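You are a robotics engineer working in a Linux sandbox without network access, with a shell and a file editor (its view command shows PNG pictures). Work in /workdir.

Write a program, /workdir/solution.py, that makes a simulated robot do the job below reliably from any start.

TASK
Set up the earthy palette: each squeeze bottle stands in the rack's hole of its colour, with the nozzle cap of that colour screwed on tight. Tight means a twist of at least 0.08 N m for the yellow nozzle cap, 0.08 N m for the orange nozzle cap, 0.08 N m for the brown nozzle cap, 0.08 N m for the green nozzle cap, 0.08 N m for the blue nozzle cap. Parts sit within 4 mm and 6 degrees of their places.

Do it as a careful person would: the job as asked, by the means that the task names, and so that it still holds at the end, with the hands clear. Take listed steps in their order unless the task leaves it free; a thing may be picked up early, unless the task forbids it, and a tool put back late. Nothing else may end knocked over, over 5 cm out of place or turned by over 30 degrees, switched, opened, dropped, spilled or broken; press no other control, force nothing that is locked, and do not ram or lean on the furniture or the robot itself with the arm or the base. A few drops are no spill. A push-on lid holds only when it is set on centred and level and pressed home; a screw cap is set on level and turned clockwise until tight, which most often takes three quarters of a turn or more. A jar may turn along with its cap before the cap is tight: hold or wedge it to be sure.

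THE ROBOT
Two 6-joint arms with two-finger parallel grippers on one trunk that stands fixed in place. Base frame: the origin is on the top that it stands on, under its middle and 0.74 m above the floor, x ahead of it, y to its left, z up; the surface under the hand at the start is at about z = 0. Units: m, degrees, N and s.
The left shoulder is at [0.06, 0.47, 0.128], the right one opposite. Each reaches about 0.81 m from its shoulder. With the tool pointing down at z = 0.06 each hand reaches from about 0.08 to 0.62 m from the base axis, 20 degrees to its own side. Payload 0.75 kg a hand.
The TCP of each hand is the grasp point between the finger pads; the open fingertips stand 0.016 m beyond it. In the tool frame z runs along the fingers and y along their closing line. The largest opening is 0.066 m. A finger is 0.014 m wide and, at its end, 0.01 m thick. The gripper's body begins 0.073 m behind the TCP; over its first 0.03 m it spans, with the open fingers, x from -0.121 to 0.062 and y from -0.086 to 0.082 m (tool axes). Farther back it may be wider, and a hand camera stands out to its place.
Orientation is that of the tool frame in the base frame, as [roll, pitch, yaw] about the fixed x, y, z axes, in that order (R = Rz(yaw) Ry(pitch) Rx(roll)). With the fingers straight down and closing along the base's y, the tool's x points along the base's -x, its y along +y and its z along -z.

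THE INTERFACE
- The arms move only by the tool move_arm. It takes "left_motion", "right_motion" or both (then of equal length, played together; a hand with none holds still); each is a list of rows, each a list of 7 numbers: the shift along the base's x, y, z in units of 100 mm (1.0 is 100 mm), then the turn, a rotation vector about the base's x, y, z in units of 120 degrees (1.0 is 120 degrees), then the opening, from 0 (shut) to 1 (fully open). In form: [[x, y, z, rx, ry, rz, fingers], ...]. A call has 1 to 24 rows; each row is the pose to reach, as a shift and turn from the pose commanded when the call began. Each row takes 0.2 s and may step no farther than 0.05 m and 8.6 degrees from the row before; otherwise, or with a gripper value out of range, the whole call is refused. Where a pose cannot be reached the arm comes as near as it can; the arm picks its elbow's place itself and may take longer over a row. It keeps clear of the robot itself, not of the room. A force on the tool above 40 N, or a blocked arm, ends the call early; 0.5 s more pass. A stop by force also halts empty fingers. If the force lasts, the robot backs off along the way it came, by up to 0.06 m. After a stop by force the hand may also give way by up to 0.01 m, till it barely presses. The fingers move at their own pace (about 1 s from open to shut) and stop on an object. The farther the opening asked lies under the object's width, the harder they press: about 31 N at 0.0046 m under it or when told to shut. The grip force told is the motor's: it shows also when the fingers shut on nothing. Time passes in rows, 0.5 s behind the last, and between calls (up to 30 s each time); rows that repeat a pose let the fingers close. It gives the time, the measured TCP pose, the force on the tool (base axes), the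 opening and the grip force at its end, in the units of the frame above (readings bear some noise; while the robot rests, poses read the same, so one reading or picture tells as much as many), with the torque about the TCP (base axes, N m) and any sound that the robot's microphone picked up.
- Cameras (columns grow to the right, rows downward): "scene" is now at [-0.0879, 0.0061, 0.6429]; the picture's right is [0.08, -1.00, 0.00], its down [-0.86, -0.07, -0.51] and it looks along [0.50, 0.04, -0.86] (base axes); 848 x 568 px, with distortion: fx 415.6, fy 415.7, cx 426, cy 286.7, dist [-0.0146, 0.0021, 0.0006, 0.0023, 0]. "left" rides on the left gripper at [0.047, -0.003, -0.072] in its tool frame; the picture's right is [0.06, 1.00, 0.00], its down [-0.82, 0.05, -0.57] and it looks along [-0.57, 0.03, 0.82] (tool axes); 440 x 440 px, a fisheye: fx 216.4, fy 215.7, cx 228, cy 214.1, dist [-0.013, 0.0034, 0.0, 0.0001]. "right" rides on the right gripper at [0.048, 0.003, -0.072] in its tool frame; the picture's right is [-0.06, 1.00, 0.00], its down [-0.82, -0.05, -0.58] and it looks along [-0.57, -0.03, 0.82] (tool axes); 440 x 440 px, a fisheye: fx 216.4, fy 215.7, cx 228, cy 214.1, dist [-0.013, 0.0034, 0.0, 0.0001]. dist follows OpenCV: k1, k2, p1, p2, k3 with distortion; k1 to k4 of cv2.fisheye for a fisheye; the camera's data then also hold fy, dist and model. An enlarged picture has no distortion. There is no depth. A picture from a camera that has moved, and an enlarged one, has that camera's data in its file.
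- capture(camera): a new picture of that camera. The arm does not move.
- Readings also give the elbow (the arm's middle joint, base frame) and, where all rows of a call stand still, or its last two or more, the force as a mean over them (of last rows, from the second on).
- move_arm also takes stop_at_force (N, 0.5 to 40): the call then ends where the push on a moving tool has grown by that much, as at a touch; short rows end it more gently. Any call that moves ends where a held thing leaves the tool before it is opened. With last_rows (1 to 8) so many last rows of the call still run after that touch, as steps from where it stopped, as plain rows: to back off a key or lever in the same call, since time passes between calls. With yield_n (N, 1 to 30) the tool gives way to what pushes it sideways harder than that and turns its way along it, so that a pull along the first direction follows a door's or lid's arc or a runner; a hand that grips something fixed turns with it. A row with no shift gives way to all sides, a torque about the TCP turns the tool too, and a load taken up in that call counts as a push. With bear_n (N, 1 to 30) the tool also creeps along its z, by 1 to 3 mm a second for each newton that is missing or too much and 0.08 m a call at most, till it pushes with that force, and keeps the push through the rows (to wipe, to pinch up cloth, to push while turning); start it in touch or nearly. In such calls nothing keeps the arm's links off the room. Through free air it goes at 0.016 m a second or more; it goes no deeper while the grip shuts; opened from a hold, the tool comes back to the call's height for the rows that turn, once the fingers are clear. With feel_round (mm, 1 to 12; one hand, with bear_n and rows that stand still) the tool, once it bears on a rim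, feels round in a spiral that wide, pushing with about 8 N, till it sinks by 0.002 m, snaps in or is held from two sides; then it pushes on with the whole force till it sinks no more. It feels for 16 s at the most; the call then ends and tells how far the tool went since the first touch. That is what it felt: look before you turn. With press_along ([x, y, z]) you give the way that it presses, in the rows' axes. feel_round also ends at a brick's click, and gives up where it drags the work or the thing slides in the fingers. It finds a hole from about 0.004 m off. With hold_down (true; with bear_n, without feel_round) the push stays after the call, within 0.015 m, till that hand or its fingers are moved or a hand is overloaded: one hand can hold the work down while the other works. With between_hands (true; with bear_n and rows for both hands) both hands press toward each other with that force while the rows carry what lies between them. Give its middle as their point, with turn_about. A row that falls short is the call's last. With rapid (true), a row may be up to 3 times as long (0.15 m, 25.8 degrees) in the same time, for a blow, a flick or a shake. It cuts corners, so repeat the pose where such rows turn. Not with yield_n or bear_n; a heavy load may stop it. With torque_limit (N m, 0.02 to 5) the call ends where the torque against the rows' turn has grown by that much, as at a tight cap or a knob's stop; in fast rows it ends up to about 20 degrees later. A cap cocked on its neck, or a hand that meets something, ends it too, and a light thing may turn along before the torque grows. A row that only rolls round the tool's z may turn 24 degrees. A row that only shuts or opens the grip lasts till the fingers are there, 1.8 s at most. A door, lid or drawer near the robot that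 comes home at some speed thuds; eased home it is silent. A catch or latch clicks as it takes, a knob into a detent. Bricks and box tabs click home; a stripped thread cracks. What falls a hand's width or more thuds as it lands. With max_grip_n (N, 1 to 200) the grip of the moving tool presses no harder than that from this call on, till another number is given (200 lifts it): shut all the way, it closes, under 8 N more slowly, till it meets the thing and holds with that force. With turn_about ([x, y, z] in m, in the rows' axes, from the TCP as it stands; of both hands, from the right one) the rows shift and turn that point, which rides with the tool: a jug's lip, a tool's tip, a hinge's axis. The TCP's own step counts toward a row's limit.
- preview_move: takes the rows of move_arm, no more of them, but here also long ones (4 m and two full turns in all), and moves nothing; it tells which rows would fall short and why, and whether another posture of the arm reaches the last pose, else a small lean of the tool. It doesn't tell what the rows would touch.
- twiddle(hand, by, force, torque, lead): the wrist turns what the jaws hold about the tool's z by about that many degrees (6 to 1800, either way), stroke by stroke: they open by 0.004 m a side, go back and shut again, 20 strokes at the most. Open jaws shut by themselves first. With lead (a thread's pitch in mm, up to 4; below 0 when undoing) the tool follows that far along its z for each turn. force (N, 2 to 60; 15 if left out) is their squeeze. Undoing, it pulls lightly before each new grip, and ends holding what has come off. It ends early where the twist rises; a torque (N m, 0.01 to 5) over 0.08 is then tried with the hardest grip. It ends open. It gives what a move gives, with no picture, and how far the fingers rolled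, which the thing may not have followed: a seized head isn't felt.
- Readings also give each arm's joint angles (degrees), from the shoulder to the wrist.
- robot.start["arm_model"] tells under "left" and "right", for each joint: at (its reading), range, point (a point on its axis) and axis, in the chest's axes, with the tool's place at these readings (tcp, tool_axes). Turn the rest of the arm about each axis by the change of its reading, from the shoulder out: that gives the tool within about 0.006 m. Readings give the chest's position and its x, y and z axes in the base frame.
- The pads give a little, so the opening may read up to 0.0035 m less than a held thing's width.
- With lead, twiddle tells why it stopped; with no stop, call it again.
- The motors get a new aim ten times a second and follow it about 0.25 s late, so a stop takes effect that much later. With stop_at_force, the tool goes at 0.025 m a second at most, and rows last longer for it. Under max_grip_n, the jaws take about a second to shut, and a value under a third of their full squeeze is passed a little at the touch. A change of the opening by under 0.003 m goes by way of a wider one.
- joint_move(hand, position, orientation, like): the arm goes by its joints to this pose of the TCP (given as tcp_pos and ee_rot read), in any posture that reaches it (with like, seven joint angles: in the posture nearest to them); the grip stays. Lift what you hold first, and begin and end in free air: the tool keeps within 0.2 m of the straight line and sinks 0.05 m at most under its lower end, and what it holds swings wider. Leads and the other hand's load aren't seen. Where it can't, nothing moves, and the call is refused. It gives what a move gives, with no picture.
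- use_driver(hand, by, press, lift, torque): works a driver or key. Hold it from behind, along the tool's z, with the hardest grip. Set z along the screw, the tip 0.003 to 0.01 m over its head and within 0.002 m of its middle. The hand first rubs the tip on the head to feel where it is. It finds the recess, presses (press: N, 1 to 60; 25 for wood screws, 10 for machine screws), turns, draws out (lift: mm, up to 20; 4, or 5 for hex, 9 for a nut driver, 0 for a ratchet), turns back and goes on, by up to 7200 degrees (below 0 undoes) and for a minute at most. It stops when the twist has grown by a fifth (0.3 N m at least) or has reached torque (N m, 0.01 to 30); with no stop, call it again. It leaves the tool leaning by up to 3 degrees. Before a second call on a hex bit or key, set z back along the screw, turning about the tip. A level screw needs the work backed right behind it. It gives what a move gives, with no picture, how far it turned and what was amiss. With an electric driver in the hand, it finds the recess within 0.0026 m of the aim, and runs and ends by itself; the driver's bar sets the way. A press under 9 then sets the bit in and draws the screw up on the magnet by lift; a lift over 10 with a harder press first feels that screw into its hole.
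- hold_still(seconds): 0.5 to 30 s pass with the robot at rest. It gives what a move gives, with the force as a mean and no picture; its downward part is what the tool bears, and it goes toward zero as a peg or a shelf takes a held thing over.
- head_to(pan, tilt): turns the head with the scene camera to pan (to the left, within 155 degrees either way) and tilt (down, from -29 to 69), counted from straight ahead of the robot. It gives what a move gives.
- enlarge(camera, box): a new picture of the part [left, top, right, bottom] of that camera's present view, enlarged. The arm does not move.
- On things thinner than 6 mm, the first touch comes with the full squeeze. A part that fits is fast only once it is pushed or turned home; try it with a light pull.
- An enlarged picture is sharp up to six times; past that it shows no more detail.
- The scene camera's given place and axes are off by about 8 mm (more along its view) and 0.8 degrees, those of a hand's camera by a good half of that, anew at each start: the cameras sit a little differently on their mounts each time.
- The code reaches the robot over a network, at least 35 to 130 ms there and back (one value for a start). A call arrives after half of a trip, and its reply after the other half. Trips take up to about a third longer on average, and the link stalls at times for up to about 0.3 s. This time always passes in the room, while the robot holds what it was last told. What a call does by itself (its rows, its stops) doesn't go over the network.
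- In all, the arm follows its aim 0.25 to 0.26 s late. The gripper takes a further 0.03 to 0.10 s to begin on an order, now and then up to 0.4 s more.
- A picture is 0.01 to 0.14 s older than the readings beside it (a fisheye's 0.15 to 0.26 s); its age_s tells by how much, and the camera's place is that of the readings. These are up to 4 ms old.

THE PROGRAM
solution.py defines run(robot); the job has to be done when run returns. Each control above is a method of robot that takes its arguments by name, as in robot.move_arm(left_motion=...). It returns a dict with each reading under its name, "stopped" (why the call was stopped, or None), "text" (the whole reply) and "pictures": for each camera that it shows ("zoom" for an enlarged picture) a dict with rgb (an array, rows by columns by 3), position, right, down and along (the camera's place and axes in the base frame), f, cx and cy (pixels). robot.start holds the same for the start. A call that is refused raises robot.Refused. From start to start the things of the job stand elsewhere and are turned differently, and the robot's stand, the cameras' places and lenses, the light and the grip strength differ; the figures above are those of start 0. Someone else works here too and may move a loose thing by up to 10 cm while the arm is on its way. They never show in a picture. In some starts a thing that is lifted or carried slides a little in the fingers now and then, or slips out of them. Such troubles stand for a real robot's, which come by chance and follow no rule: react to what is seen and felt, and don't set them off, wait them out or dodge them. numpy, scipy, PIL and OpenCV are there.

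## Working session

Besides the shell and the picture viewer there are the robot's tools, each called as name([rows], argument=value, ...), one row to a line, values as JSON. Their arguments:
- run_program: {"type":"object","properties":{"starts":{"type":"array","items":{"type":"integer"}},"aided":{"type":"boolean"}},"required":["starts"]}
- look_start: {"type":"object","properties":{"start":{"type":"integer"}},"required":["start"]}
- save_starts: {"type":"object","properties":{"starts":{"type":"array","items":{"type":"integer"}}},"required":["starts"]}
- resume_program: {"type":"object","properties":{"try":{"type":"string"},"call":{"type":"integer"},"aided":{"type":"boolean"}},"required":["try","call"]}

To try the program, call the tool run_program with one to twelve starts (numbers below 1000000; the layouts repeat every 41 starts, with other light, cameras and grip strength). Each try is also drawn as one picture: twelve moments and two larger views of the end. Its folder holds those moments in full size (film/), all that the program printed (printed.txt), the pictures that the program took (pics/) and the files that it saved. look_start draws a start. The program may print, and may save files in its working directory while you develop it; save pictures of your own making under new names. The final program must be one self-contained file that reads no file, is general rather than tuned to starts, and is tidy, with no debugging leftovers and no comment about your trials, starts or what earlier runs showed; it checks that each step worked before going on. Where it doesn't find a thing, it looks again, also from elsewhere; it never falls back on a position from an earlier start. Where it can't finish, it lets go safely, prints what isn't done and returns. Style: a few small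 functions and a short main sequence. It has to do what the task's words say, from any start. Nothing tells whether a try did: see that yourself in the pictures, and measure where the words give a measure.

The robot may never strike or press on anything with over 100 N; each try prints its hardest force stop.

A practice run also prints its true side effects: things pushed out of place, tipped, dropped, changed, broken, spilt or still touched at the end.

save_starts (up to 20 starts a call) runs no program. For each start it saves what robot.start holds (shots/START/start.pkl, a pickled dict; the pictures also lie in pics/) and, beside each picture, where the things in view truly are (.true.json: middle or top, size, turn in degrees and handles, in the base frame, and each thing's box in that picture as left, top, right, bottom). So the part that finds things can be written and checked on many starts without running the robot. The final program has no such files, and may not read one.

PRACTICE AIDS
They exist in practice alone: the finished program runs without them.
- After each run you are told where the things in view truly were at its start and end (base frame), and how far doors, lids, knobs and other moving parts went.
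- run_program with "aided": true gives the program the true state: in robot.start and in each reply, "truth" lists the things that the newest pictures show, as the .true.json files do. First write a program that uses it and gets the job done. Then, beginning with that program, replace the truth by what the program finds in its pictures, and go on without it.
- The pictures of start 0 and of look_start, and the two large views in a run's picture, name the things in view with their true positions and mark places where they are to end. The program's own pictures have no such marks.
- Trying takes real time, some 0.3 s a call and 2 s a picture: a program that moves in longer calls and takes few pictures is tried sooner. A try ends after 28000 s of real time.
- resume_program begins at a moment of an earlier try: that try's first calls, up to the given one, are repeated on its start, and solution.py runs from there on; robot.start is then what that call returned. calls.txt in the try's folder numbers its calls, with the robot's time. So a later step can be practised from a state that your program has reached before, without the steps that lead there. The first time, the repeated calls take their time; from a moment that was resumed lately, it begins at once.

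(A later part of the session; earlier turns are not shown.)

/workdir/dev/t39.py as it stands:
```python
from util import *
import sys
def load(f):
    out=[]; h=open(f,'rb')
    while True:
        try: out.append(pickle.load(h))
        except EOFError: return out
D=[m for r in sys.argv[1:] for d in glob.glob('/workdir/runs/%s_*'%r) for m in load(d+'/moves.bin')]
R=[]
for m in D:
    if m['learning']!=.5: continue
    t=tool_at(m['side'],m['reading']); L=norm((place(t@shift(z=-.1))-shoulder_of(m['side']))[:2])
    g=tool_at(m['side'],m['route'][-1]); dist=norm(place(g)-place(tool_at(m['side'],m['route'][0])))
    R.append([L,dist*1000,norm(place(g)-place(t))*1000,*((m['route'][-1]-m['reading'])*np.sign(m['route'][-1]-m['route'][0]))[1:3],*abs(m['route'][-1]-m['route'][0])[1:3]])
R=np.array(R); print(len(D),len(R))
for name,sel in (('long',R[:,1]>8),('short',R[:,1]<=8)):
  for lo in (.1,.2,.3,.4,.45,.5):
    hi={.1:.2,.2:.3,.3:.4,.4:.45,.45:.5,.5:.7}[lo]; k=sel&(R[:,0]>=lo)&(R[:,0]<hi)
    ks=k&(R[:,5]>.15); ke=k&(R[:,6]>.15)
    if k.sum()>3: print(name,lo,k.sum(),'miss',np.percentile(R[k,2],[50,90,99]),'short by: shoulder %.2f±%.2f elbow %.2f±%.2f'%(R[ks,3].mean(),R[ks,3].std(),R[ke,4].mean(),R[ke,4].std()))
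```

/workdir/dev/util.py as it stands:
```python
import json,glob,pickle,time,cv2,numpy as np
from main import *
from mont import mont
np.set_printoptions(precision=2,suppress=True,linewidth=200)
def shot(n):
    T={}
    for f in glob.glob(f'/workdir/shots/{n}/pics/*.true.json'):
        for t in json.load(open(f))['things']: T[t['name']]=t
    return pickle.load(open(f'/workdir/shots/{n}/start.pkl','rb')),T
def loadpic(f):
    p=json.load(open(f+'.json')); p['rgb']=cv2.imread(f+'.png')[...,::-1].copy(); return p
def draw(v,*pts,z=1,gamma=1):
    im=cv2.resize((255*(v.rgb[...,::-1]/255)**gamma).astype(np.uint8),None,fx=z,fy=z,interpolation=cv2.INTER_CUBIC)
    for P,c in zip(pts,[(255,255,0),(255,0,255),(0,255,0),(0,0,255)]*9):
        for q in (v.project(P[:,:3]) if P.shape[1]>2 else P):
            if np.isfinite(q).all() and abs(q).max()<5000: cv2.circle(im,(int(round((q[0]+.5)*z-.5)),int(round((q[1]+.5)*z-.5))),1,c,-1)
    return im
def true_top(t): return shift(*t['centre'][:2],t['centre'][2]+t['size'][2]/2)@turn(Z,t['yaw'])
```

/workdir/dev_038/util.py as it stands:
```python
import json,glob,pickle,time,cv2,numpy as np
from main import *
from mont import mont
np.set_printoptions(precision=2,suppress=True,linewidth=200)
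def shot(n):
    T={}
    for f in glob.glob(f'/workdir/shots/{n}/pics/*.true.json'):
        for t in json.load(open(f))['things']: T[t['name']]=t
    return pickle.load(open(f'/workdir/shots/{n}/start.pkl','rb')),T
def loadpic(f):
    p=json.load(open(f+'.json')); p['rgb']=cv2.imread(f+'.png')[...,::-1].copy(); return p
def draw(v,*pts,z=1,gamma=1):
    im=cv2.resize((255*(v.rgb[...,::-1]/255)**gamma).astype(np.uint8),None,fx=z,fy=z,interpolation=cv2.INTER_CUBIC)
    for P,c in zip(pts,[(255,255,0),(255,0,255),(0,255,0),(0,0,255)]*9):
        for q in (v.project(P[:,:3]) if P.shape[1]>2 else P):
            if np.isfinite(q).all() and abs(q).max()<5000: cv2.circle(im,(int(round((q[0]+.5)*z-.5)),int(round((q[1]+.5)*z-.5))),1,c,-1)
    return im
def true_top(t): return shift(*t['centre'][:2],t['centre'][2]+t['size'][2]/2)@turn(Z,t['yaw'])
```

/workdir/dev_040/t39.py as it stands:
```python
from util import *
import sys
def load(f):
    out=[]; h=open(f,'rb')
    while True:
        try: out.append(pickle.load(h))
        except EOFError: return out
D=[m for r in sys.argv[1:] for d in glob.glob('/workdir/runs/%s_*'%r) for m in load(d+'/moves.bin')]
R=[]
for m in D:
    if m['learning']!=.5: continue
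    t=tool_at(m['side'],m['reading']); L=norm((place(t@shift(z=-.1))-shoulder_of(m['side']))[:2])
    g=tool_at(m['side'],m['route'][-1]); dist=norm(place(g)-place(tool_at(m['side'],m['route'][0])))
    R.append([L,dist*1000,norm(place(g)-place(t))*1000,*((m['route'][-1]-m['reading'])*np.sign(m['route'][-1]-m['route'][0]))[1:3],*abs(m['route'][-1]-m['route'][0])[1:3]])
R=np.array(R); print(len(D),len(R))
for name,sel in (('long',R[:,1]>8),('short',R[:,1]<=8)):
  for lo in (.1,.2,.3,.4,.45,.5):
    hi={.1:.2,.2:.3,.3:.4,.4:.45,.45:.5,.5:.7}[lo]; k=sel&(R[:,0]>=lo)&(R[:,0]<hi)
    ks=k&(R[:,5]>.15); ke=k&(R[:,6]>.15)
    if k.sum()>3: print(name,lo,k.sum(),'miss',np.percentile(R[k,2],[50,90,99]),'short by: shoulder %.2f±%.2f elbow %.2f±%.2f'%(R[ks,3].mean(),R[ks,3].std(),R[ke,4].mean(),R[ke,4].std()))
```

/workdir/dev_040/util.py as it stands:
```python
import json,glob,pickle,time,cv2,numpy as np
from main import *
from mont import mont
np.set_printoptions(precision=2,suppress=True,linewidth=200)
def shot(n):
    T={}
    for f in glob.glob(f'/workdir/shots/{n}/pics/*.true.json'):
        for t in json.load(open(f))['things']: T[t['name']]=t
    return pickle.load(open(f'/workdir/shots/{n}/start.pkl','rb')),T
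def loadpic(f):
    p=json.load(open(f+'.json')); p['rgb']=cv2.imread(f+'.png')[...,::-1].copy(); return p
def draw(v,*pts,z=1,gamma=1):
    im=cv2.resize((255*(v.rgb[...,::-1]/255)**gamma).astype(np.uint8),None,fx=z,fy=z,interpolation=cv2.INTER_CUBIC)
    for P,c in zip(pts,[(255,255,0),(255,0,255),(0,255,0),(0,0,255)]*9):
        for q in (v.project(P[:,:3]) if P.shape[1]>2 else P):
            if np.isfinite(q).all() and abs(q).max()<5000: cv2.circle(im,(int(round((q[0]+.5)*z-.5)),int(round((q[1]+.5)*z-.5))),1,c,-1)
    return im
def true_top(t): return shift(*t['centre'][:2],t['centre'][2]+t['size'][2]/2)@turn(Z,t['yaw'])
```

run_program(starts=[51,54,59,61,62,66,67,68,69,82], aided=true)

```text
start 51: the program ran to its end; ended at 864 s after 497 calls; force stops 0; side effects: none; picture: runs/041_start51/film.png
truly, at the start (base frame, m): paint bottle rack middle [0.338, -0.032, 0.031], turned -79.0 degrees; yellow squeeze bottle middle [0.376, 0.366, 0.065], turned -31.0 degrees; orange squeeze bottle middle [0.284, 0.355, 0.065], turned 85.0 degrees; brown squeeze bottle middle [0.262, 0.204, 0.065], turned 53.0 degrees; green squeeze bottle middle [0.168, 0.29, 0.065], turned -171.0 degrees; blue squeeze bottle middle [0.052, -0.111, 0.02], turned -87.0 degrees; yellow nozzle cap middle [0.207, 0.002, 0.037], turned -101.0 degrees; orange nozzle cap middle [0.348, -0.351, 0.037], turned 21.0 degrees; brown nozzle cap middle [0.277, -0.411, 0.023], turned 175.0 degrees; green nozzle cap middle [0.135, -0.319, 0.037], turned 94.0 degrees; blue nozzle cap middle [0.264, -0.295, 0.037], turned 32.0 degrees; bottle work board middle [0.259, -0.002, 0.007], turned -90.0 degrees; palette leaflet middle [0.527, -0.002, 0.133], turned -90.0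 degrees
truly, at the end (base frame, m): paint bottle rack middle [0.338, -0.033, 0.031], turned -79.0 degrees; yellow squeeze bottle middle [0.321, 0.093, 0.073], turned -86.0 degrees; orange squeeze bottle middle [0.333, 0.032, 0.073], turned 36.0 degrees; brown squeeze bottle middle [0.344, -0.032, 0.073], turned 51.0 degrees; green squeeze bottle middle [0.356, -0.095, 0.073], turned -128.0 degrees; blue squeeze bottle middle [0.368, -0.158, 0.073], turned 36.0 degrees; yellow nozzle cap middle [0.321, 0.093, 0.133], turned -102.0 degrees; orange nozzle cap middle [0.333, 0.032, 0.133], turned 81.0 degrees; brown nozzle cap middle [0.344, -0.032, 0.133], turned 178.0 degrees; green nozzle cap middle [0.356, -0.095, 0.133], turned 22.0 degrees; blue nozzle cap middle [0.368, -0.158, 0.133], turned -93.0 degrees
Done.

start 54: the program ran to its end; ended at 1038 s after 558 calls; force stops 0; side effects: none; picture: runs/041_start54/film.png
truly, at the start (base frame, m): paint bottle rack middle [0.302, -0.002, 0.031], turned -90.0 degrees; yellow squeeze bottle middle [0.364, 0.298, 0.065], turned 46.0 degrees; orange squeeze bottle middle [0.084, 0.275, 0.02], turned -89.0 degrees; brown squeeze bottle middle [0.072, 0.13, 0.02], turned 90.0 degrees; green squeeze bottle middle [0.248, 0.359, 0.065], turned 15.0 degrees; blue squeeze bottle middle [0.39, 0.193, 0.065], turned 136.0 degrees; yellow nozzle cap middle [0.237, -0.418, 0.014], turned -4.0 degrees; orange nozzle cap middle [0.121, -0.184, 0.023], turned 112.0 degrees; brown nozzle cap middle [0.459, -0.279, 0.037], turned 0.0 degrees; green nozzle cap middle [0.174, -0.309, 0.037], turned -133.0 degrees; blue nozzle cap middle [0.324, -0.404, 0.023], turned -145.0 degrees; bottle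 work board middle [0.309, -0.002, 0.007], turned -90.0 degrees; palette leaflet middle [0.577, -0.002, 0.133], turned -90.0 degrees
truly, at the end (base frame, m): paint bottle rack middle [0.301, -0.001, 0.031], turned -90.0 degrees; yellow squeeze bottle middle [0.308, 0.127, 0.073], turned -22.0 degrees; orange squeeze bottle middle [0.307, 0.064, 0.073], turned 15.0 degrees; brown squeeze bottle middle [0.308, 0.0, 0.073], turned 127.0 degrees; green squeeze bottle middle [0.307, -0.064, 0.073], turned 17.0 degrees; blue squeeze bottle middle [0.307, -0.129, 0.073], turned 15.0 degrees; yellow nozzle cap middle [0.308, 0.127, 0.133], turned 87.0 degrees; orange nozzle cap middle [0.307, 0.064, 0.133], turned 153.0 degrees; brown nozzle cap middle [0.308, 0.0, 0.133], turned 67.0 degrees; green nozzle cap middle [0.307, -0.064, 0.133], turned -174.0 degrees; blue nozzle cap middle [0.307, -0.129, 0.133], turned -176.0 degrees
Setback: the left arm was stopped: stopped in row 6 (left hand): the held thing left the tool; the commanded pose is now the measured one
Setback: the left arm was stopped: stopped in row 1 (left hand): the held thing left the tool; the commanded pose is now the measured one
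Setback: the green cap is no longer there
Done.

start 59: the program ran to its end; ended at 949 s after 504 calls; force stops 0; side effects: none; picture: runs/041_start59/film.png
truly, at the start (base frame, m): paint bottle rack middle [0.268, -0.07, 0.031], turned -101.0 degrees; yellow squeeze bottle middle [0.307, 0.332, 0.065], turned -142.0 degrees; orange squeeze bottle middle [0.057, 0.084, 0.02], turned -102.0 degrees; brown squeeze bottle middle [0.419, 0.434, 0.02], turned 171.0 degrees; green squeeze bottle middle [0.164, 0.304, 0.065], turned 119.0 degrees; blue squeeze bottle middle [0.366, 0.185, 0.065], turned -163.0 degrees; yellow nozzle cap middle [0.374, 0.024, 0.037], turned 72.0 degrees; orange nozzle cap middle [0.276, -0.352, 0.037], turned -76.0 degrees; brown nozzle cap middle [0.307, -0.303, 0.037], turned 125.0 degrees; green nozzle cap middle [0.156, 0.002, 0.037], turned -116.0 degrees; blue nozzle cap middle [0.43, -0.137, 0.037], turned -36.0 degrees; bottle work board middle [0.3, -0.025, 0.007], turned -91.0 degrees; palette leaflet middle [0.586, -0.118, 0.133], turned -90.0 degrees
truly, at the end (base frame, m): paint bottle rack middle [0.267, -0.072, 0.031], turned -101.0 degrees; yellow squeeze bottle middle [0.299, 0.052, 0.073], turned 157.0 degrees; orange squeeze bottle middle [0.287, -0.011, 0.073], turned 131.0 degrees; brown squeeze bottle middle [0.275, -0.074, 0.073], turned 61.0 degrees; green squeeze bottle middle [0.262, -0.136, 0.073], turned 143.0 degrees; blue squeeze bottle middle [0.251, -0.2, 0.073], turned -149.0 degrees; yellow nozzle cap middle [0.299, 0.052, 0.133], turned 62.0 degrees; orange nozzle cap middle [0.287, -0.011, 0.133], turned -54.0 degrees; brown nozzle cap middle [0.275, -0.074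, 0.133], turned 105.0 degrees; green nozzle cap middle [0.262, -0.136, 0.133], turned -152.0 degrees; blue nozzle cap middle [0.251, -0.2, 0.133], turned 22.0 degrees; palette leaflet middle [0.586, -0.118, 0.133], turned -90.0 degrees
Setback: the blue cap is no longer there
Setback: the yellow cap is no longer there
Done.

start 61: the program ran to its end; ended at 1078 s after 564 calls; force stops 2, the hardest at 51 N; side effects: none; picture: runs/041_start61/film.png
truly, at the start (base frame, m): paint bottle rack middle [0.306, -0.054, 0.031], turned -102.0 degrees; yellow squeeze bottle middle [0.396, 0.285, 0.065], turned 61.0 degrees; orange squeeze bottle middle [0.105, 0.052, 0.065], turned 63.0 degrees; brown squeeze bottle middle [0.162, -0.063, 0.065], turned 32.0 degrees; green squeeze bottle middle [0.139, 0.252, 0.065], turned -24.0 degrees; blue squeeze bottle middle [0.392, 0.354, 0.051], turned -147.0 degrees; yellow nozzle cap middle [0.373, -0.297, 0.037], turned -174.0 degrees; orange nozzle cap middle [0.046, -0.27, 0.011], turned -93.0 degrees; brown nozzle cap middle [0.179, -0.364, 0.037], turned -30.0 degrees; green nozzle cap middle [0.208, -0.448, 0.023], turned 155.0 degrees; blue nozzle cap middle [0.12, -0.175, 0.037], turned -11.0 degrees; bottle work board middle [0.259, -0.052, 0.007], turned -90.0 degrees; palette leaflet middle [0.527, -0.052, 0.133], turned -90.0 degrees; orange tray middle [0.354, 0.797, 0.015], turned -90.0 degrees
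truly, at the end (base frame, m): paint bottle rack middle [0.306, -0.053, 0.031], turned -102.0 degrees; yellow squeeze bottle middle [0.339, 0.071, 0.073], turned 11.0 degrees; orange squeeze bottle middle [0.327, 0.009, 0.073], turned 56.0 degrees; brown squeeze bottle middle [0.312, -0.055, 0.073], turned -38.0 degrees; green squeeze bottle middle [0.298, -0.116, 0.073], turned -37.0 degrees; blue squeeze bottle middle [0.285, -0.179, 0.073], turned 95.0 degrees; yellow nozzle cap middle [0.339, 0.071, 0.133], turned -118.0 degrees; orange nozzle cap middle [0.327, 0.009, 0.133], turned -95.0 degrees; brown nozzle cap middle [0.312, -0.055, 0.133], turned -26.0 degrees; green nozzle cap middle [0.298, -0.116, 0.133], turned 63.0 degrees; blue nozzle cap middle [0.285, -0.179, 0.133], turned -77.0 degrees; palette leaflet middle [0.527, -0.052, 0.133], turned -90.0 degrees
Setback: the orange bottle is no longer there
Setback: the right arm was stopped: stopped in row 5 (right hand): the force on the tool passed its limit at 40 N (the readings are from after the stop); the commanded pose is now the measured one
Setback: the right arm was stopped: stopped in row 5 (right hand): the force on the tool passed its limit at 51 N (the readings are from after the stop); the commanded pose is now the measured one
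Done.

start 62: the program ran to its end; ended at 1046 s after 586 calls; force stops 0; side effects: none; picture: runs/041_start62/film.png
truly, at the start (base frame, m): paint bottle rack middle [0.354, 0.006, 0.031], turned 93.0 degrees; yellow squeeze bottle middle [0.383, 0.247, 0.065], turned 119.0 degrees; orange squeeze bottle middle [0.331, 0.327, 0.065], turned -70.0 degrees; brown squeeze bottle middle [0.211, 0.161, 0.065], turned 113.0 degrees; green squeeze bottle middle [0.128, 0.215, 0.051], turned -22.0 degrees; blue squeeze bottle middle [0.067, 0.145, 0.02], turned 89.0 degrees; yellow nozzle cap middle [0.242, 0.064, 0.037], turned 144.0 degrees; orange nozzle cap middle [0.121, -0.218, 0.023], turned 103.0 degrees; brown nozzle cap middle [0.173, -0.303, 0.037], turned 175.0 degrees; green nozzle cap middle [0.419, -0.304, 0.037], turned -178.0 degrees; blue nozzle cap middle [0.223, -0.367, 0.037], turned 105.0 degrees; bottle work board middle [0.309, -0.002, 0.007], turned -90.0 degrees; palette leaflet middle [0.588, -0.023, 0.133], turned -90.0 degrees
truly, at the end (base frame, m): paint bottle rack middle [0.351, 0.008, 0.031], turned 93.0 degrees; yellow squeeze bottle middle [0.35, -0.121, 0.073], turned -69.0 degrees; orange squeeze bottle middle [0.347, -0.058, 0.073], turned -123.0 degrees; brown squeeze bottle middle [0.344, 0.008, 0.073], turned 143.0 degrees; green squeeze bottle middle [0.34, 0.072, 0.073], turned -9.0 degrees; blue squeeze bottle middle [0.337, 0.136, 0.073], turned 171.0 degrees; yellow nozzle cap middle [0.35, -0.121, 0.133], turned 167.0 degrees; orange nozzle cap middle [0.347, -0.058, 0.133], turned 39.0 degrees; brown nozzle cap middle [0.344, 0.008, 0.133], turned -128.0 degrees; green nozzle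 cap middle [0.34, 0.072, 0.133], turned -100.0 degrees; blue nozzle cap middle [0.337, 0.136, 0.133], turned 144.0 degrees
Setback: something is in the way of the left hand
Done.

start 66: the program ran to its end; ended at 934 s after 546 calls; force stops 0; side effects: none; picture: runs/041_start66/film.png
truly, at the start (base frame, m): paint bottle rack middle [0.334, 0.065, 0.031], turned 104.0 degrees; yellow squeeze bottle middle [0.411, 0.321, 0.065], turned 87.0 degrees; orange squeeze bottle middle [0.149, 0.005, 0.065], turned -32.0 degrees; brown squeeze bottle middle [0.175, 0.134, 0.065], turned -83.0 degrees; green squeeze bottle middle [0.331, 0.287, 0.065], turned -162.0 degrees; blue squeeze bottle middle [0.139, 0.266, 0.065], turned -127.0 degrees; yellow nozzle cap middle [0.225, -0.315, 0.037], turned 12.0 degrees; orange nozzle cap middle [0.403, -0.298, 0.037], turned -54.0 degrees; brown nozzle cap middle [0.166, -0.136, 0.037], turned -112.0 degrees; green nozzle cap middle [0.36, -0.161, 0.037], turned 9.0 degrees; blue nozzle cap middle [0.167, -0.251, 0.037], turned 135.0 degrees; bottle work board middle [0.259, 0.048, 0.007], turned -90.0 degrees; palette leaflet middle [0.531, 0.01, 0.133], turned -90.0 degrees
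truly, at the end (base frame, m): paint bottle rack middle [0.334, 0.066, 0.031], turned 104.0 degrees; yellow squeeze bottle middle [0.357, -0.059, 0.073], turned 92.0 degrees; orange squeeze bottle middle [0.341, 0.002, 0.073], turned -106.0 degrees; brown squeeze bottle middle [0.326, 0.064, 0.073], turned -141.0 degrees; green squeeze bottle middle [0.31, 0.126, 0.073], turned 146.0 degrees; blue squeeze bottle middle [0.296, 0.189, 0.073], turned -57.0 degrees; yellow nozzle cap middle [0.357, -0.059, 0.133], turned -43.0 degrees; orange nozzle cap middle [0.341, 0.002, 0.133], turned -29.0 degrees; brown nozzle cap middle [0.326, 0.064, 0.133], turned -135.0 degrees; green nozzle cap middle [0.31, 0.126, 0.133], turned 36.0 degrees; blue nozzle cap middle [0.296, 0.189, 0.133], turned 163.0 degrees
Done.

start 67: the program ran to its end; ended at 906 s after 499 calls; force stops 0; side effects: none; picture: runs/041_start67/film.png
truly, at the start (base frame, m): paint bottle rack middle [0.356, 0.089, 0.031], turned 95.0 degrees; yellow squeeze bottle middle [0.265, 0.402, 0.065], turned 80.0 degrees; orange squeeze bottle middle [0.195, 0.394, 0.065], turned 98.0 degrees; brown squeeze bottle middle [0.226, 0.11, 0.065], turned 79.0 degrees; green squeeze bottle middle [0.221, 0.248, 0.065], turned 112.0 degrees; blue squeeze bottle middle [0.303, 0.339, 0.065], turned -102.0 degrees; yellow nozzle cap middle [0.208, -0.12, 0.037], turned -132.0 degrees; orange nozzle cap middle [0.536, -0.235, 0.023], turned 100.0 degrees; brown nozzle cap middle [0.301, -0.29, 0.037], turned -112.0 degrees; green nozzle cap middle [0.239, -0.312, 0.023], turned -24.0 degrees; blue nozzle cap middle [0.318, -0.231, 0.037], turned 136.0 degrees; bottle work board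 middle [0.333, 0.074, 0.007], turned -90.0 degrees; palette leaflet middle [0.617, 0.024, 0.133], turned -91.0 degrees
truly, at the end (base frame, m): paint bottle rack middle [0.355, 0.089, 0.031], turned 95.0 degrees; yellow squeeze bottle middle [0.361, -0.04, 0.073], turned 76.0 degrees; orange squeeze bottle middle [0.353, 0.024, 0.073], turned 149.0 degrees; brown squeeze bottle middle [0.347, 0.089, 0.073], turned 72.0 degrees; green squeeze bottle middle [0.341, 0.153, 0.073], turned 101.0 degrees; blue squeeze bottle middle [0.336, 0.215, 0.073], turned -154.0 degrees; yellow nozzle cap middle [0.361, -0.04, 0.133], turned -171.0 degrees; orange nozzle cap middle [0.353, 0.024, 0.133], turned 107.0 degrees; brown nozzle cap middle [0.347, 0.089, 0.133], turned -148.0 degrees; green nozzle cap middle [0.341, 0.153, 0.133], turned 28.0 degrees; blue nozzle cap middle [0.336, 0.215, 0.133], turned 142.0 degrees; bottle work board middle [0.332, 0.074, 0.007], turned -90.0 degrees
Done.

start 68: the program ran to its end; ended at 886 s after 518 calls; force stops 0; side effects: none; picture: runs/041_start68/film.png
truly, at the start (base frame, m): paint bottle rack middle [0.298, -0.085, 0.031], turned -89.0 degrees; yellow squeeze bottle middle [0.221, 0.273, 0.065], turned -172.0 degrees; orange squeeze bottle middle [0.304, 0.223, 0.065], turned -90.0 degrees; brown squeeze bottle middle [0.383, -0.011, 0.065], turned -55.0 degrees; green squeeze bottle middle [0.216, -0.048, 0.065], turned -105.0 degrees; blue squeeze bottle middle [0.428, -0.076, 0.065], turned 90.0 degrees; yellow nozzle cap middle [0.451, -0.378, 0.037], turned 99.0 degrees; orange nozzle cap middle [0.33, -0.441, 0.037], turned 124.0 degrees; brown nozzle cap middle [0.394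, -0.274, 0.037], turned -117.0 degrees; green nozzle cap middle [0.352, -0.33, 0.037], turned -104.0 degrees; blue nozzle cap middle [0.225, -0.241, 0.037], turned -114.0 degrees; bottle work board middle [0.305, -0.085, 0.007], turned -89.0 degrees; palette leaflet middle [0.577, -0.052, 0.133], turned -90.0 degrees
truly, at the end (base frame, m): paint bottle rack middle [0.298, -0.086, 0.031], turned -89.0 degrees; yellow squeeze bottle middle [0.303, 0.043, 0.073], turned 130.0 degrees; orange squeeze bottle middle [0.304, -0.022, 0.073], turned -90.0 degrees; brown squeeze bottle middle [0.305, -0.087, 0.073], turned 111.0 degrees; green squeeze bottle middle [0.305, -0.151, 0.073], turned -46.0 degrees; blue squeeze bottle middle [0.305, -0.215, 0.073], turned -21.0 degrees; yellow nozzle cap middle [0.303, 0.043, 0.133], turned 151.0 degrees; orange nozzle cap middle [0.304, -0.022, 0.133], turned 135.0 degrees; brown nozzle cap middle [0.305, -0.087, 0.133], turned 84.0 degrees; green nozzle cap middle [0.305, -0.151, 0.133], turned 3.0 degrees; blue nozzle cap middle [0.305, -0.215, 0.133], turned -16.0 degrees; bottle work board middle [0.305, -0.085, 0.007], turned -89.0 degrees
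Done.

start 69: the program ran to its end; ended at 979 s after 528 calls; force stops 0; side effects: none; picture: runs/041_start69/film.png
truly, at the start (base frame, m): paint bottle rack middle [0.279, -0.027, 0.031], turned 87.0 degrees; yellow squeeze bottle middle [0.348, 0.403, 0.051], turned 85.0 degrees; orange squeeze bottle middle [0.115, 0.199, 0.051], turned 63.0 degrees; brown squeeze bottle middle [0.203, 0.184, 0.065], turned 11.0 degrees; green squeeze bottle middle [0.467, 0.462, 0.02], turned -175.0 degrees; blue squeeze bottle middle [0.428, 0.087, 0.065], turned -2.0 degrees; yellow nozzle cap middle [0.447, -0.3, 0.037], turned 140.0 degrees; orange nozzle cap middle [0.374, -0.157, 0.037], turned 16.0 degrees; brown nozzle cap middle [0.198, -0.152, 0.037], turned 137.0 degrees; green nozzle cap middle [0.429, -0.101, 0.037], turned -25.0 degrees; blue nozzle cap middle [0.234, -0.397, 0.023], turned 19.0 degrees; bottle work board middle [0.309, -0.002, 0.007], turned -90.0 degrees; palette leaflet middle [0.587, -0.044, 0.133], turned -91.0 degrees
truly, at the end (base frame, m): paint bottle rack middle [0.279, -0.027, 0.031], turned 87.0 degrees; yellow squeeze bottle middle [0.265, -0.154, 0.073], turned -9.0 degrees; orange squeeze bottle middle [0.269, -0.092, 0.073], turned 77.0 degrees; brown squeeze bottle middle [0.271, -0.026, 0.073], turned 21.0 degrees; green squeeze bottle middle [0.274, 0.038, 0.073], turned 64.0 degrees; blue squeeze bottle middle [0.278, 0.102, 0.073], turned -93.0 degrees; yellow nozzle cap middle [0.265, -0.154, 0.133], turned 177.0 degrees; orange nozzle cap middle [0.269, -0.092, 0.133], turned 26.0 degrees; brown nozzle cap middle [0.271, -0.026, 0.133], turned -90.0 degrees; green nozzle cap middle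 [0.274, 0.038, 0.133], turned -70.0 degrees; blue nozzle cap middle [0.278, 0.102, 0.133], turned -46.0 degrees
Setback: something is in the way of the right hand
Done.

start 82: the program ran to its end; ended at 964 s after 546 calls; force stops 0; side effects: none; picture: runs/041_start82/film.png
truly, at the start (base frame, m): paint bottle rack middle [0.291, 0.047, 0.031], turned -89.0 degrees; yellow squeeze bottle middle [0.273, 0.299, 0.065], turned -119.0 degrees; orange squeeze bottle middle [0.393, 0.288, 0.065], turned 68.0 degrees; brown squeeze bottle middle [0.517, 0.376, 0.02], turned 90.0 degrees; green squeeze bottle middle [0.206, 0.216, 0.065], turned 15.0 degrees; blue squeeze bottle middle [0.368, 0.18, 0.065], turned 107.0 degrees; yellow nozzle cap middle [0.149, -0.286, 0.037], turned -125.0 degrees; orange nozzle cap middle [0.399, -0.082, 0.037], turned -39.0 degrees; brown nozzle cap middle [0.386, 0.096, 0.037], turned -14.0 degrees; green nozzle cap middle [0.346, -0.32, 0.037], turned -178.0 degrees; blue nozzle cap middle [0.431, -0.312, 0.037], turned -121.0 degrees; bottle work board middle [0.298, 0.047, 0.007], turned -89.0 degrees; palette leaflet middle [0.573, 0.029, 0.133], turned -89.0 degrees
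truly, at the end (base frame, m): paint bottle rack middle [0.29, 0.047, 0.031], turned -89.0 degrees; yellow squeeze bottle middle [0.295, 0.176, 0.073], turned -127.0 degrees; orange squeeze bottle middle [0.298, 0.112, 0.073], turned -60.0 degrees; brown squeeze bottle middle [0.296, 0.049, 0.073], turned -78.0 degrees; green squeeze bottle middle [0.298, -0.016, 0.073], turned -19.0 degrees; blue squeeze bottle middle [0.3, -0.08, 0.073], turned 92.0 degrees; yellow nozzle cap middle [0.295, 0.176, 0.133], turned 63.0 degrees; orange nozzle cap middle [0.298, 0.112, 0.133], turned -120.0 degrees; brown nozzle cap middle [0.296, 0.049, 0.133], turned 98.0 degrees; green nozzle cap middle [0.298, -0.016, 0.133], turned 157.0 degrees; blue nozzle cap middle [0.3, -0.08, 0.133], turned -166.0 degrees
Setback: the orange cap is no longer there
Setback: the orange cap is no longer there
Done.
```

```bash
cd /workdir/dev; OMP_NUM_THREADS=1 python t39.py 041; cd ../runs/041_start61; grep -n -i "setback\|stopp" log.txt | cut -c1-200; grep -n -B4 -A3 "passed its" trace.txt | cut -c1-230
```

```text
2719 1350
long 0.1 20 miss [1.31 2.1  2.27] short by: shoulder 0.05±0.31 elbow -0.12±0.17
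long 0.2 65 miss [1.19 1.96 2.93] short by: shoulder -0.02±0.23 elbow -0.00±0.19
long 0.3 138 miss [1.47 2.15 3.13] short by: shoulder 0.03±0.19 elbow 0.02±0.24
long 0.4 94 miss [1.37 2.41 3.88] short by: shoulder 0.03±0.23 elbow 0.10±0.31
long 0.45 134 miss [1.75 3.25 4.41] short by: shoulder 0.05±0.26 elbow 0.11±0.46
long 0.5 100 miss [1.93 3.72 5.  ] short by: shoulder 0.02±0.36 elbow 0.03±0.66
short 0.1 7 miss [0.94 2.46 2.79] short by: shoulder 0.09±0.35 elbow 0.03±0.21
short 0.2 25 miss [1.52 2.58 3.07] short by: shoulder 0.11±0.16 elbow 0.07±0.16
short 0.3 136 miss [1.17 1.89 2.87] short by: shoulder 0.06±0.18 elbow 0.08±0.17
short 0.4 145 miss [1.29 2.29 3.5 ] short by: shoulder 0.04±0.21 elbow 0.06±0.24
short 0.45 271 miss [1.28 2.69 3.41] short by: shoulder 0.05±0.22 elbow 0.13±0.33
short 0.5 215 miss [1.61 3.06 4.78] short by: shoulder 0.03±0.28 elbow 0.10±0.41
33: 230 SETBACK the orange bottle is no longer there
104: 734 SETBACK the right arm was stopped: stopped in row 5 (right hand): the force on the tool passed its limit at 40 N (the readings are from after the stop); the commanded pose is now the measured
108: 760 SETBACK the right arm was stopped: stopped in row 5 (right hand): the force on the tool passed its limit at 51 N (the readings are from after the stop); the commanded pose is now the measured
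282-373 708.9 l 5 [340.2  74.9 199.9] q [54.7 27.1 56.8 -0.1 97.2 40.1] F [-12.6, 18.4, -9.8] T [-0.34, -0.17, -0.03] w 42.2 
283-374 712.1 l 12 [373.6 421.5 275.5] q [ 8.7 -7.4 89.4  0.2 98.  -1.4] F [13.0, -2.6, 7.4] T [0.09, -0.19, 0.02] w 42.2 
284-376 728.5 r 9 [ 210.3 -450.6   90.2] q [ -4.8 -21.5 141.5   9.4  77.   25.8] F [11.2, -0.9, 1.0] T [0.03, 0.33, 0.15] w 38.5 
285-379 731.5 r 2 [ 208.8 -449.1   80.9] q [ -4.5 -20.3 142.7   9.7  75.   25.8] F [0.7, 1.5, 7.4] T [-0.05, 0.36, 0.08] w 38.5 
286:380 733.6 r 5 [ 209.1 -449.6   28.4] q [ -4.9 -11.6 148.   10.8  61.3  21.6] F [-2.4, -3.0, 9.4] T [0.34, -0.55, -0.27] w 39.1 stopped in row 5 (right hand): the force on the tool passed its limit at 40 N (the reading
287-381 735.5 r 6 [ 213.4 -450.8  100. ] q [ -4.9 -22.1 139.8   9.5  79.1  25.7] F [1.4, 2.2, -10.4] T [0.01, -0.39, -0.05] w 38.3 
288-382 738.0 r 9 [ 386.4 -416.2  264.2] q [ 9.4 -5.  88.9 -0.1 96.3 -0.7] F [-12.4, -3.3, -9.3] T [0.16, -0.33, -0.02] w 38.3 
289-386 756.0 r 8 [ 209.  -451.    95.7] q [ -3.8 -13.3 136.3   8.3  85.1  14.9] F [11.5, 0.0, -0.9] T [0.0, 0.35, 0.15] w 38.3 
290-389 758.5 r 2 [ 209.3 -448.9   81.2] q [ -4.  -11.1 137.8   9.2  81.9  14.8] F [1.9, -2.1, 7.1] T [-0.02, 0.34, 0.12] w 38.3 
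291:390 760.4 r 5 [ 210.5 -449.5   29.6] q [ -4.3  -2.3 141.6   9.7  69.6  10.6] F [-1.9, -3.2, 3.9] T [0.26, -0.53, -0.1] w 37.9 stopped in row 5 (right hand): the force on the tool passed its limit at 51 N (the reading
292-391 762.2 r 6 [ 211.3 -450.    98. ] q [ -4.5 -12.9 135.7   9.2  85.8  13.9] F [-0.4, 0.7, -10.2] T [0.01, -0.39, -0.04] w 37.6 
293-392 764.6 r 8 [ 383.9 -417.3  262.1] q [ 9.6 -5.4 89.7 -0.6 96.2 -0.6] F [-11.9, -2.7, -9.3] T [0.11, -0.36, -0.03] w 37.6 
294-396 783.6 r 11 [ 209.5 -443.8   93.6] q [ 30.4 -15.1 139.  -15.6  82.9 -26. ] F [10.4, 5.0, -0.8] T [-0.16, 0.31, -0.18] w 37.6 
```

```bash
cd /workdir/runs; for d in 041_start62 041_start69; do echo $d; grep -n -i -B6 -A2 "in the way" $d/log.txt | cut -c1-220; done; cat ../dev/t34.py
```

```text
041_start62
26- 197    hold [ 2.1 -0.3  0.3] tilt 1/1 pinch [-1.8  0.9  8.1] [ -7.8  -0.6 -56.8] True v028
27- 206    sink True [ 1.7 -0.4  0.6] 
28- 213    in place brB 0.65 v029
29- 213 MOVE yeB left cost 5.9 home lean 0 tilts [40. 40.] real 372
30- 221   locate yeB [ 1.   0.2 -0.2] tilt 0/0 v030
31- 234    hold [ 1.6 -0.9 -0.6] tilt 2/2 pinch [-1.9 -0.3  8.7] [-37.8   0.1 -43.1] True v031
32: 242 SETBACK something is in the way of the left hand
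33- 242 RECOVER
34- 250 MOVE yeB left cost 4.1 [190. -75.  14.] lean 0 tilts [-1. 40.] real 423
041_start69
27- 203    hold [ 2.8 -2.2 -0.9] tilt 1/5 pinch [ 1.4  1.7 34.3] [ -8.1  -0.5 -56.7] True v029
28- 203    sink False [ 0.7 -1.4 24.5] 
29- 213    sink True [ 1.1 -1.4  0.7] 
30- 220    in place brB 0.62 v030
31- 220 MOVE orB right cost 4.4 home lean 0 tilts [40. 40.] real 381
32- 232   locate orB [ 1.8  1.  -0.3] tilt 0/0 v031
33: 240 SETBACK something is in the way of the right hand
34- 240 RECOVER
35- 249 MOVE orB right cost 4.4 home lean 0 tilts [40. 40.] real 416
import glob,re,sys,numpy as np
rows=[];pts=[]
for d in sorted(sum([glob.glob('/workdir/runs/%s_*'%r) for r in sys.argv[1:]],[])):
    seq=None
    for l in open(d+'/log.txt'):
        m=re.search(r'TIGHTEN (\w+) rel ([\d.]+)',l)
        if m: r0=float(m[2]); seq=[]; continue
        m=re.search(r'spin (\d+) tz (\S+) \[(.*?)\] \[(.*?)\] ([\d.]+)',l)
        if m and seq is not None: seq.append((float(m[1]),float(m[2]),(float(m[5])-r0+180)%360-180,float(m[3].split(',')[2]))); continue
        m=re.search(r'TIGHT (\w+) rel ([\d.]+)',l)
        if m:
            s=np.array(seq); end=(float(m[2])-r0+180)%360-180
            rows.append((end,s[-3:,1].mean(),s[-1,1],s[-1,2]-s[-2,2],s[:,0].sum(),d[14:]+' '+m[1])); pts+= [p for p in seq if p[0]<=20]
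for r in sorted(rows): print('end %4.0f mean3 %.2f last %.2f d %3.0f total %4.0f %s'%r)
p=np.array(pts)
for lo in range(-60,30,5):
    k=(p[:,2]>=lo)&(p[:,2]<lo+5)
    if k.any(): print(lo,k.sum(),'%.3f %.3f'%(p[k,1].mean(),p[k,1].std()))
```

```bash
cd /workdir/runs/041_start61; head -24 log.txt | cut -c1-260; sed -n 98,118p log.txt | cut -c1-220; ls; cat ../../dev/sv.py
```

```text
   4   find_rack 0.91 [ 6.2 -6.9  4.9 -0.5 -0.5 -0.7]
  17   find_rack 0.96 [ 2.7  8.1 -5.6  1.3  0.3 -0.9]
  77   find_rack 0.96 [-0.4  2.4  1.8 -0.2 -0.7  1.6]
 125   sightings  0.89:0.3 0.96:0.2 0.92:0.3 0.87:0.6 0.96:0.6 0.97:0.6 0.83:1.0 0.96:1.0 0.96:1.0 0.92:1.1 0.95:1.4 0.82:1.5 0.87:1.7 holes ok True
 125   cal scene [ 0.7  2.3 -1.1  0.4  0.4  0.2] [140.8 122.6  99.5]
 125   cal left [-0.1  0.4 -0.1  0.  -0.9 -1.   3.4 -0.5 -6.6 -0.2  0.1 -0.1] [144.6 125.9 101.6]
 125   cal right [-0.6 -0.1  0.1  0.8  0.1  1.   1.8 -0.1  2.5 -0.9  0.1  0.1] [159.4 152.2 133.2]
 125   rack [ 2.2  1.3 -0.  -0.   0.  -0.5] board [2.5 1.1 7. ] leaflet [ -85.5    0.3 -133. ] table [ -50. -680.  625.  570.]
 125   locate yeB [ 1.7 -0.9 -0.6] tilt 0/0 v014
 125   locate orB [ 2.3  0.9 -7.3] tilt 0/0 v015
 125   locate brB [-0.7  0.2 -0. ] tilt 0/0 v016
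 125   locate grB [ 0.1 -0.9  0.6] tilt 0/0 v017
 125   locate blB [-0.5 -2.7  1.3] tilt 0/0 v018
 125   locate yeC [-1.8 -0.8  0.9] tilt 0/0 v019
 125   locate orC [-1.5  1.5  0.4] tilt 112/113 v020
 125   locate brC [-1.6 -0.3 -0.4] tilt 0/0 v021
 125   locate grC [-2.  -0.5 -0.1] tilt 0/0 v022
 125   locate blC [-1.   0.3 -0.4] tilt 0/0 v023
 125 MOVE yeB left cost 2.2 home lean 0 tilts [0. 0.] real 257
 150   locate yeB [-0.6 -0.3  0.3] tilt 0/0 v024
 162    hold [ 1.2 -1.2 -0.5] tilt 1/0 pinch [-1.1  0.6  8.9] [ -0.3   0.2 -57.3] True v025
 174    sink True [-0.9 -0.5  0.3] 
 181    in place yeB 0.65 v026
 181 MOVE brB right cost 2.3 home lean 0 tilts [10. 10.] real 311
 703     spin 20 tz 0.12 [0.7, -1.4, 18.7] [0.339, 0.072, 0.133] 120.0
 704     spin 20 tz 0.17 [-1.9, 3.2, 16.3] [0.339, 0.072, 0.133] 129.0
 705     spin 20 tz 0.18 [-7.3, 8.5, 13.8] [0.339, 0.072, 0.133] 129.0
 709 TIGHT yeC rel 129.0
 712 MOVE grC right cost 6.8 [ 295. -375.   14.] lean 0 tilts [20. 20.] real 961
 728   locate grC [-4.   0.2  3. ] tilt 0/0 v057
 734 SETBACK the right arm was stopped: stopped in row 5 (right hand): the force on the tool passed its limit at 40 N (the readings are from after the stop); the commanded pose is now the measured one
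 734 RECOVER
 740 MOVE grC right cost 7.4 [ 295. -375.   14.] lean 0 tilts [30. 30.] real 1005
 756   locate grC [-3.5  0.3  2.5] tilt 0/0 v058
 760 SETBACK the right arm was stopped: stopped in row 5 (right hand): the force on the tool passed its limit at 51 N (the readings are from after the stop); the commanded pose is now the measured one
 760 RECOVER
 766 MOVE grC right cost 7.5 [ 295. -375.   14.] lean 0 tilts [30. 30.] real 1046
 784   locate grC [-3.1  0.2  0.5] tilt 0/0 v059
 795    hold [-2.8 -0.   0.4] tilt 1/1 pinch [2.  1.7 8. ] [ 29.5  -0.2 -49.1] True v060
 807 MOVE grC right cost 2.2 home lean 0 tilts [0. 0.] real 1086
 810   locate grC [-2.4 -0.3  1.3] tilt 0/0 v061
 822    hold [-0.7 -0.3  0.7] tilt 1/1 pinch [-1.9  2.   9.1] [  0.2   0.2 -57.3] True v062
 822    neck [-0.5 -0.5 -0.4] tilt 0/0 off hole [-0.5  0.9 -0.4] rack [ 2.1  0.9  0.  -0.  -0.  -0.4]
 831    sink True [-0.2 -0.4  1. ] true rel [ 0.  0. 66.] tilts 0 0
 837    in place grC 0.90 v063
calls.txt
film
film.png
log.txt
moves.bin
pics
printed.txt
solution.py
trace.txt
v001.pkl
v002.pkl
v003.pkl
v004.pkl
v005.pkl
v006.pkl
v007.pkl
v008.pkl
v009.pkl
v010.pkl
v011.pkl
v012.pkl
v013.pkl
v014.pkl
v015.pkl
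v016.pkl
v017.pkl
v018.pkl
v019.pkl
v020.pkl
v021.pkl
v022.pkl
v023.pkl
v024.pkl
v025.pkl
v026.pkl
v027.pkl
v028.pkl
v029.pkl
v030.pkl
v031.pkl
v032.pkl
v033.pkl
v034.pkl
v035.pkl
v036.pkl
v037.pkl
v038.pkl
v039.pkl
v040.pkl
v041.pkl
v042.pkl
v043.pkl
v044.pkl
v045.pkl
v046.pkl
v047.pkl
v048.pkl
v049.pkl
v050.pkl
v051.pkl
v052.pkl
v053.pkl
v054.pkl
v055.pkl
v056.pkl
v057.pkl
v058.pkl
v059.pkl
v060.pkl
v061.pkl
v062.pkl
v063.pkl
v064.pkl
v065.pkl
v066.pkl
v067.pkl
v068.pkl
v069.pkl
v070.pkl
v071.pkl
v072.pkl
from fake import *
import sys
PAL=np.uint8([(0,220,240),(0,110,255),(20,40,90),(0,160,0),(255,0,0),(128,128,128),(170,200,210),(255,255,255)])
def show(f,z=2):
    v=loadview(f); c=cell_from(v.cell); th=unshort(v.what); pts=[]
    if hasattr(v,'hold'): P=v.tool@v.hold
    elif hasattr(v,'point'):
        b=v.blockers; P=locate(c,v,th,v.point,v.reach); v.blockers=b
    else: P=c.goal(th)
    if P is None:
        t=v.truth[f"{th.colour} {'squeeze bottle' if th.shape is BOTTLE else 'nozzle cap'}"]; P=shift(*t['centre'])@shift(z=-th.shape.length/2); print('NONE')
    o=carry(P,round_outline(th.shape,place(inv(P)@v.pose))[:,:3]); s=v.sees(o)
    return [draw(v,o[s],o[~s],z=z,gamma=.8),cv2.resize(PAL[v.paints],None,fx=z,fy=z,interpolation=0)]
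if __name__=='__main__':
    d=sorted(glob.glob('/workdir/runs/'+sys.argv[1]+'*'))[-1]
    mont(sum((show(f'{d}/v{int(k):03d}.pkl') for k in sys.argv[2:]),[]),4 if len(sys.argv)>4 else 2,450 if len(sys.argv)>4 else 750)
```

```bash
cd /workdir/dev; OMP_NUM_THREADS=1 python sv.py 041_start61 57 59; ls -t ../pics | head -3; grep -n "def mont" -A8 util.py fake.py | head -20
```

```text
a.png
b.png
m4.png
```

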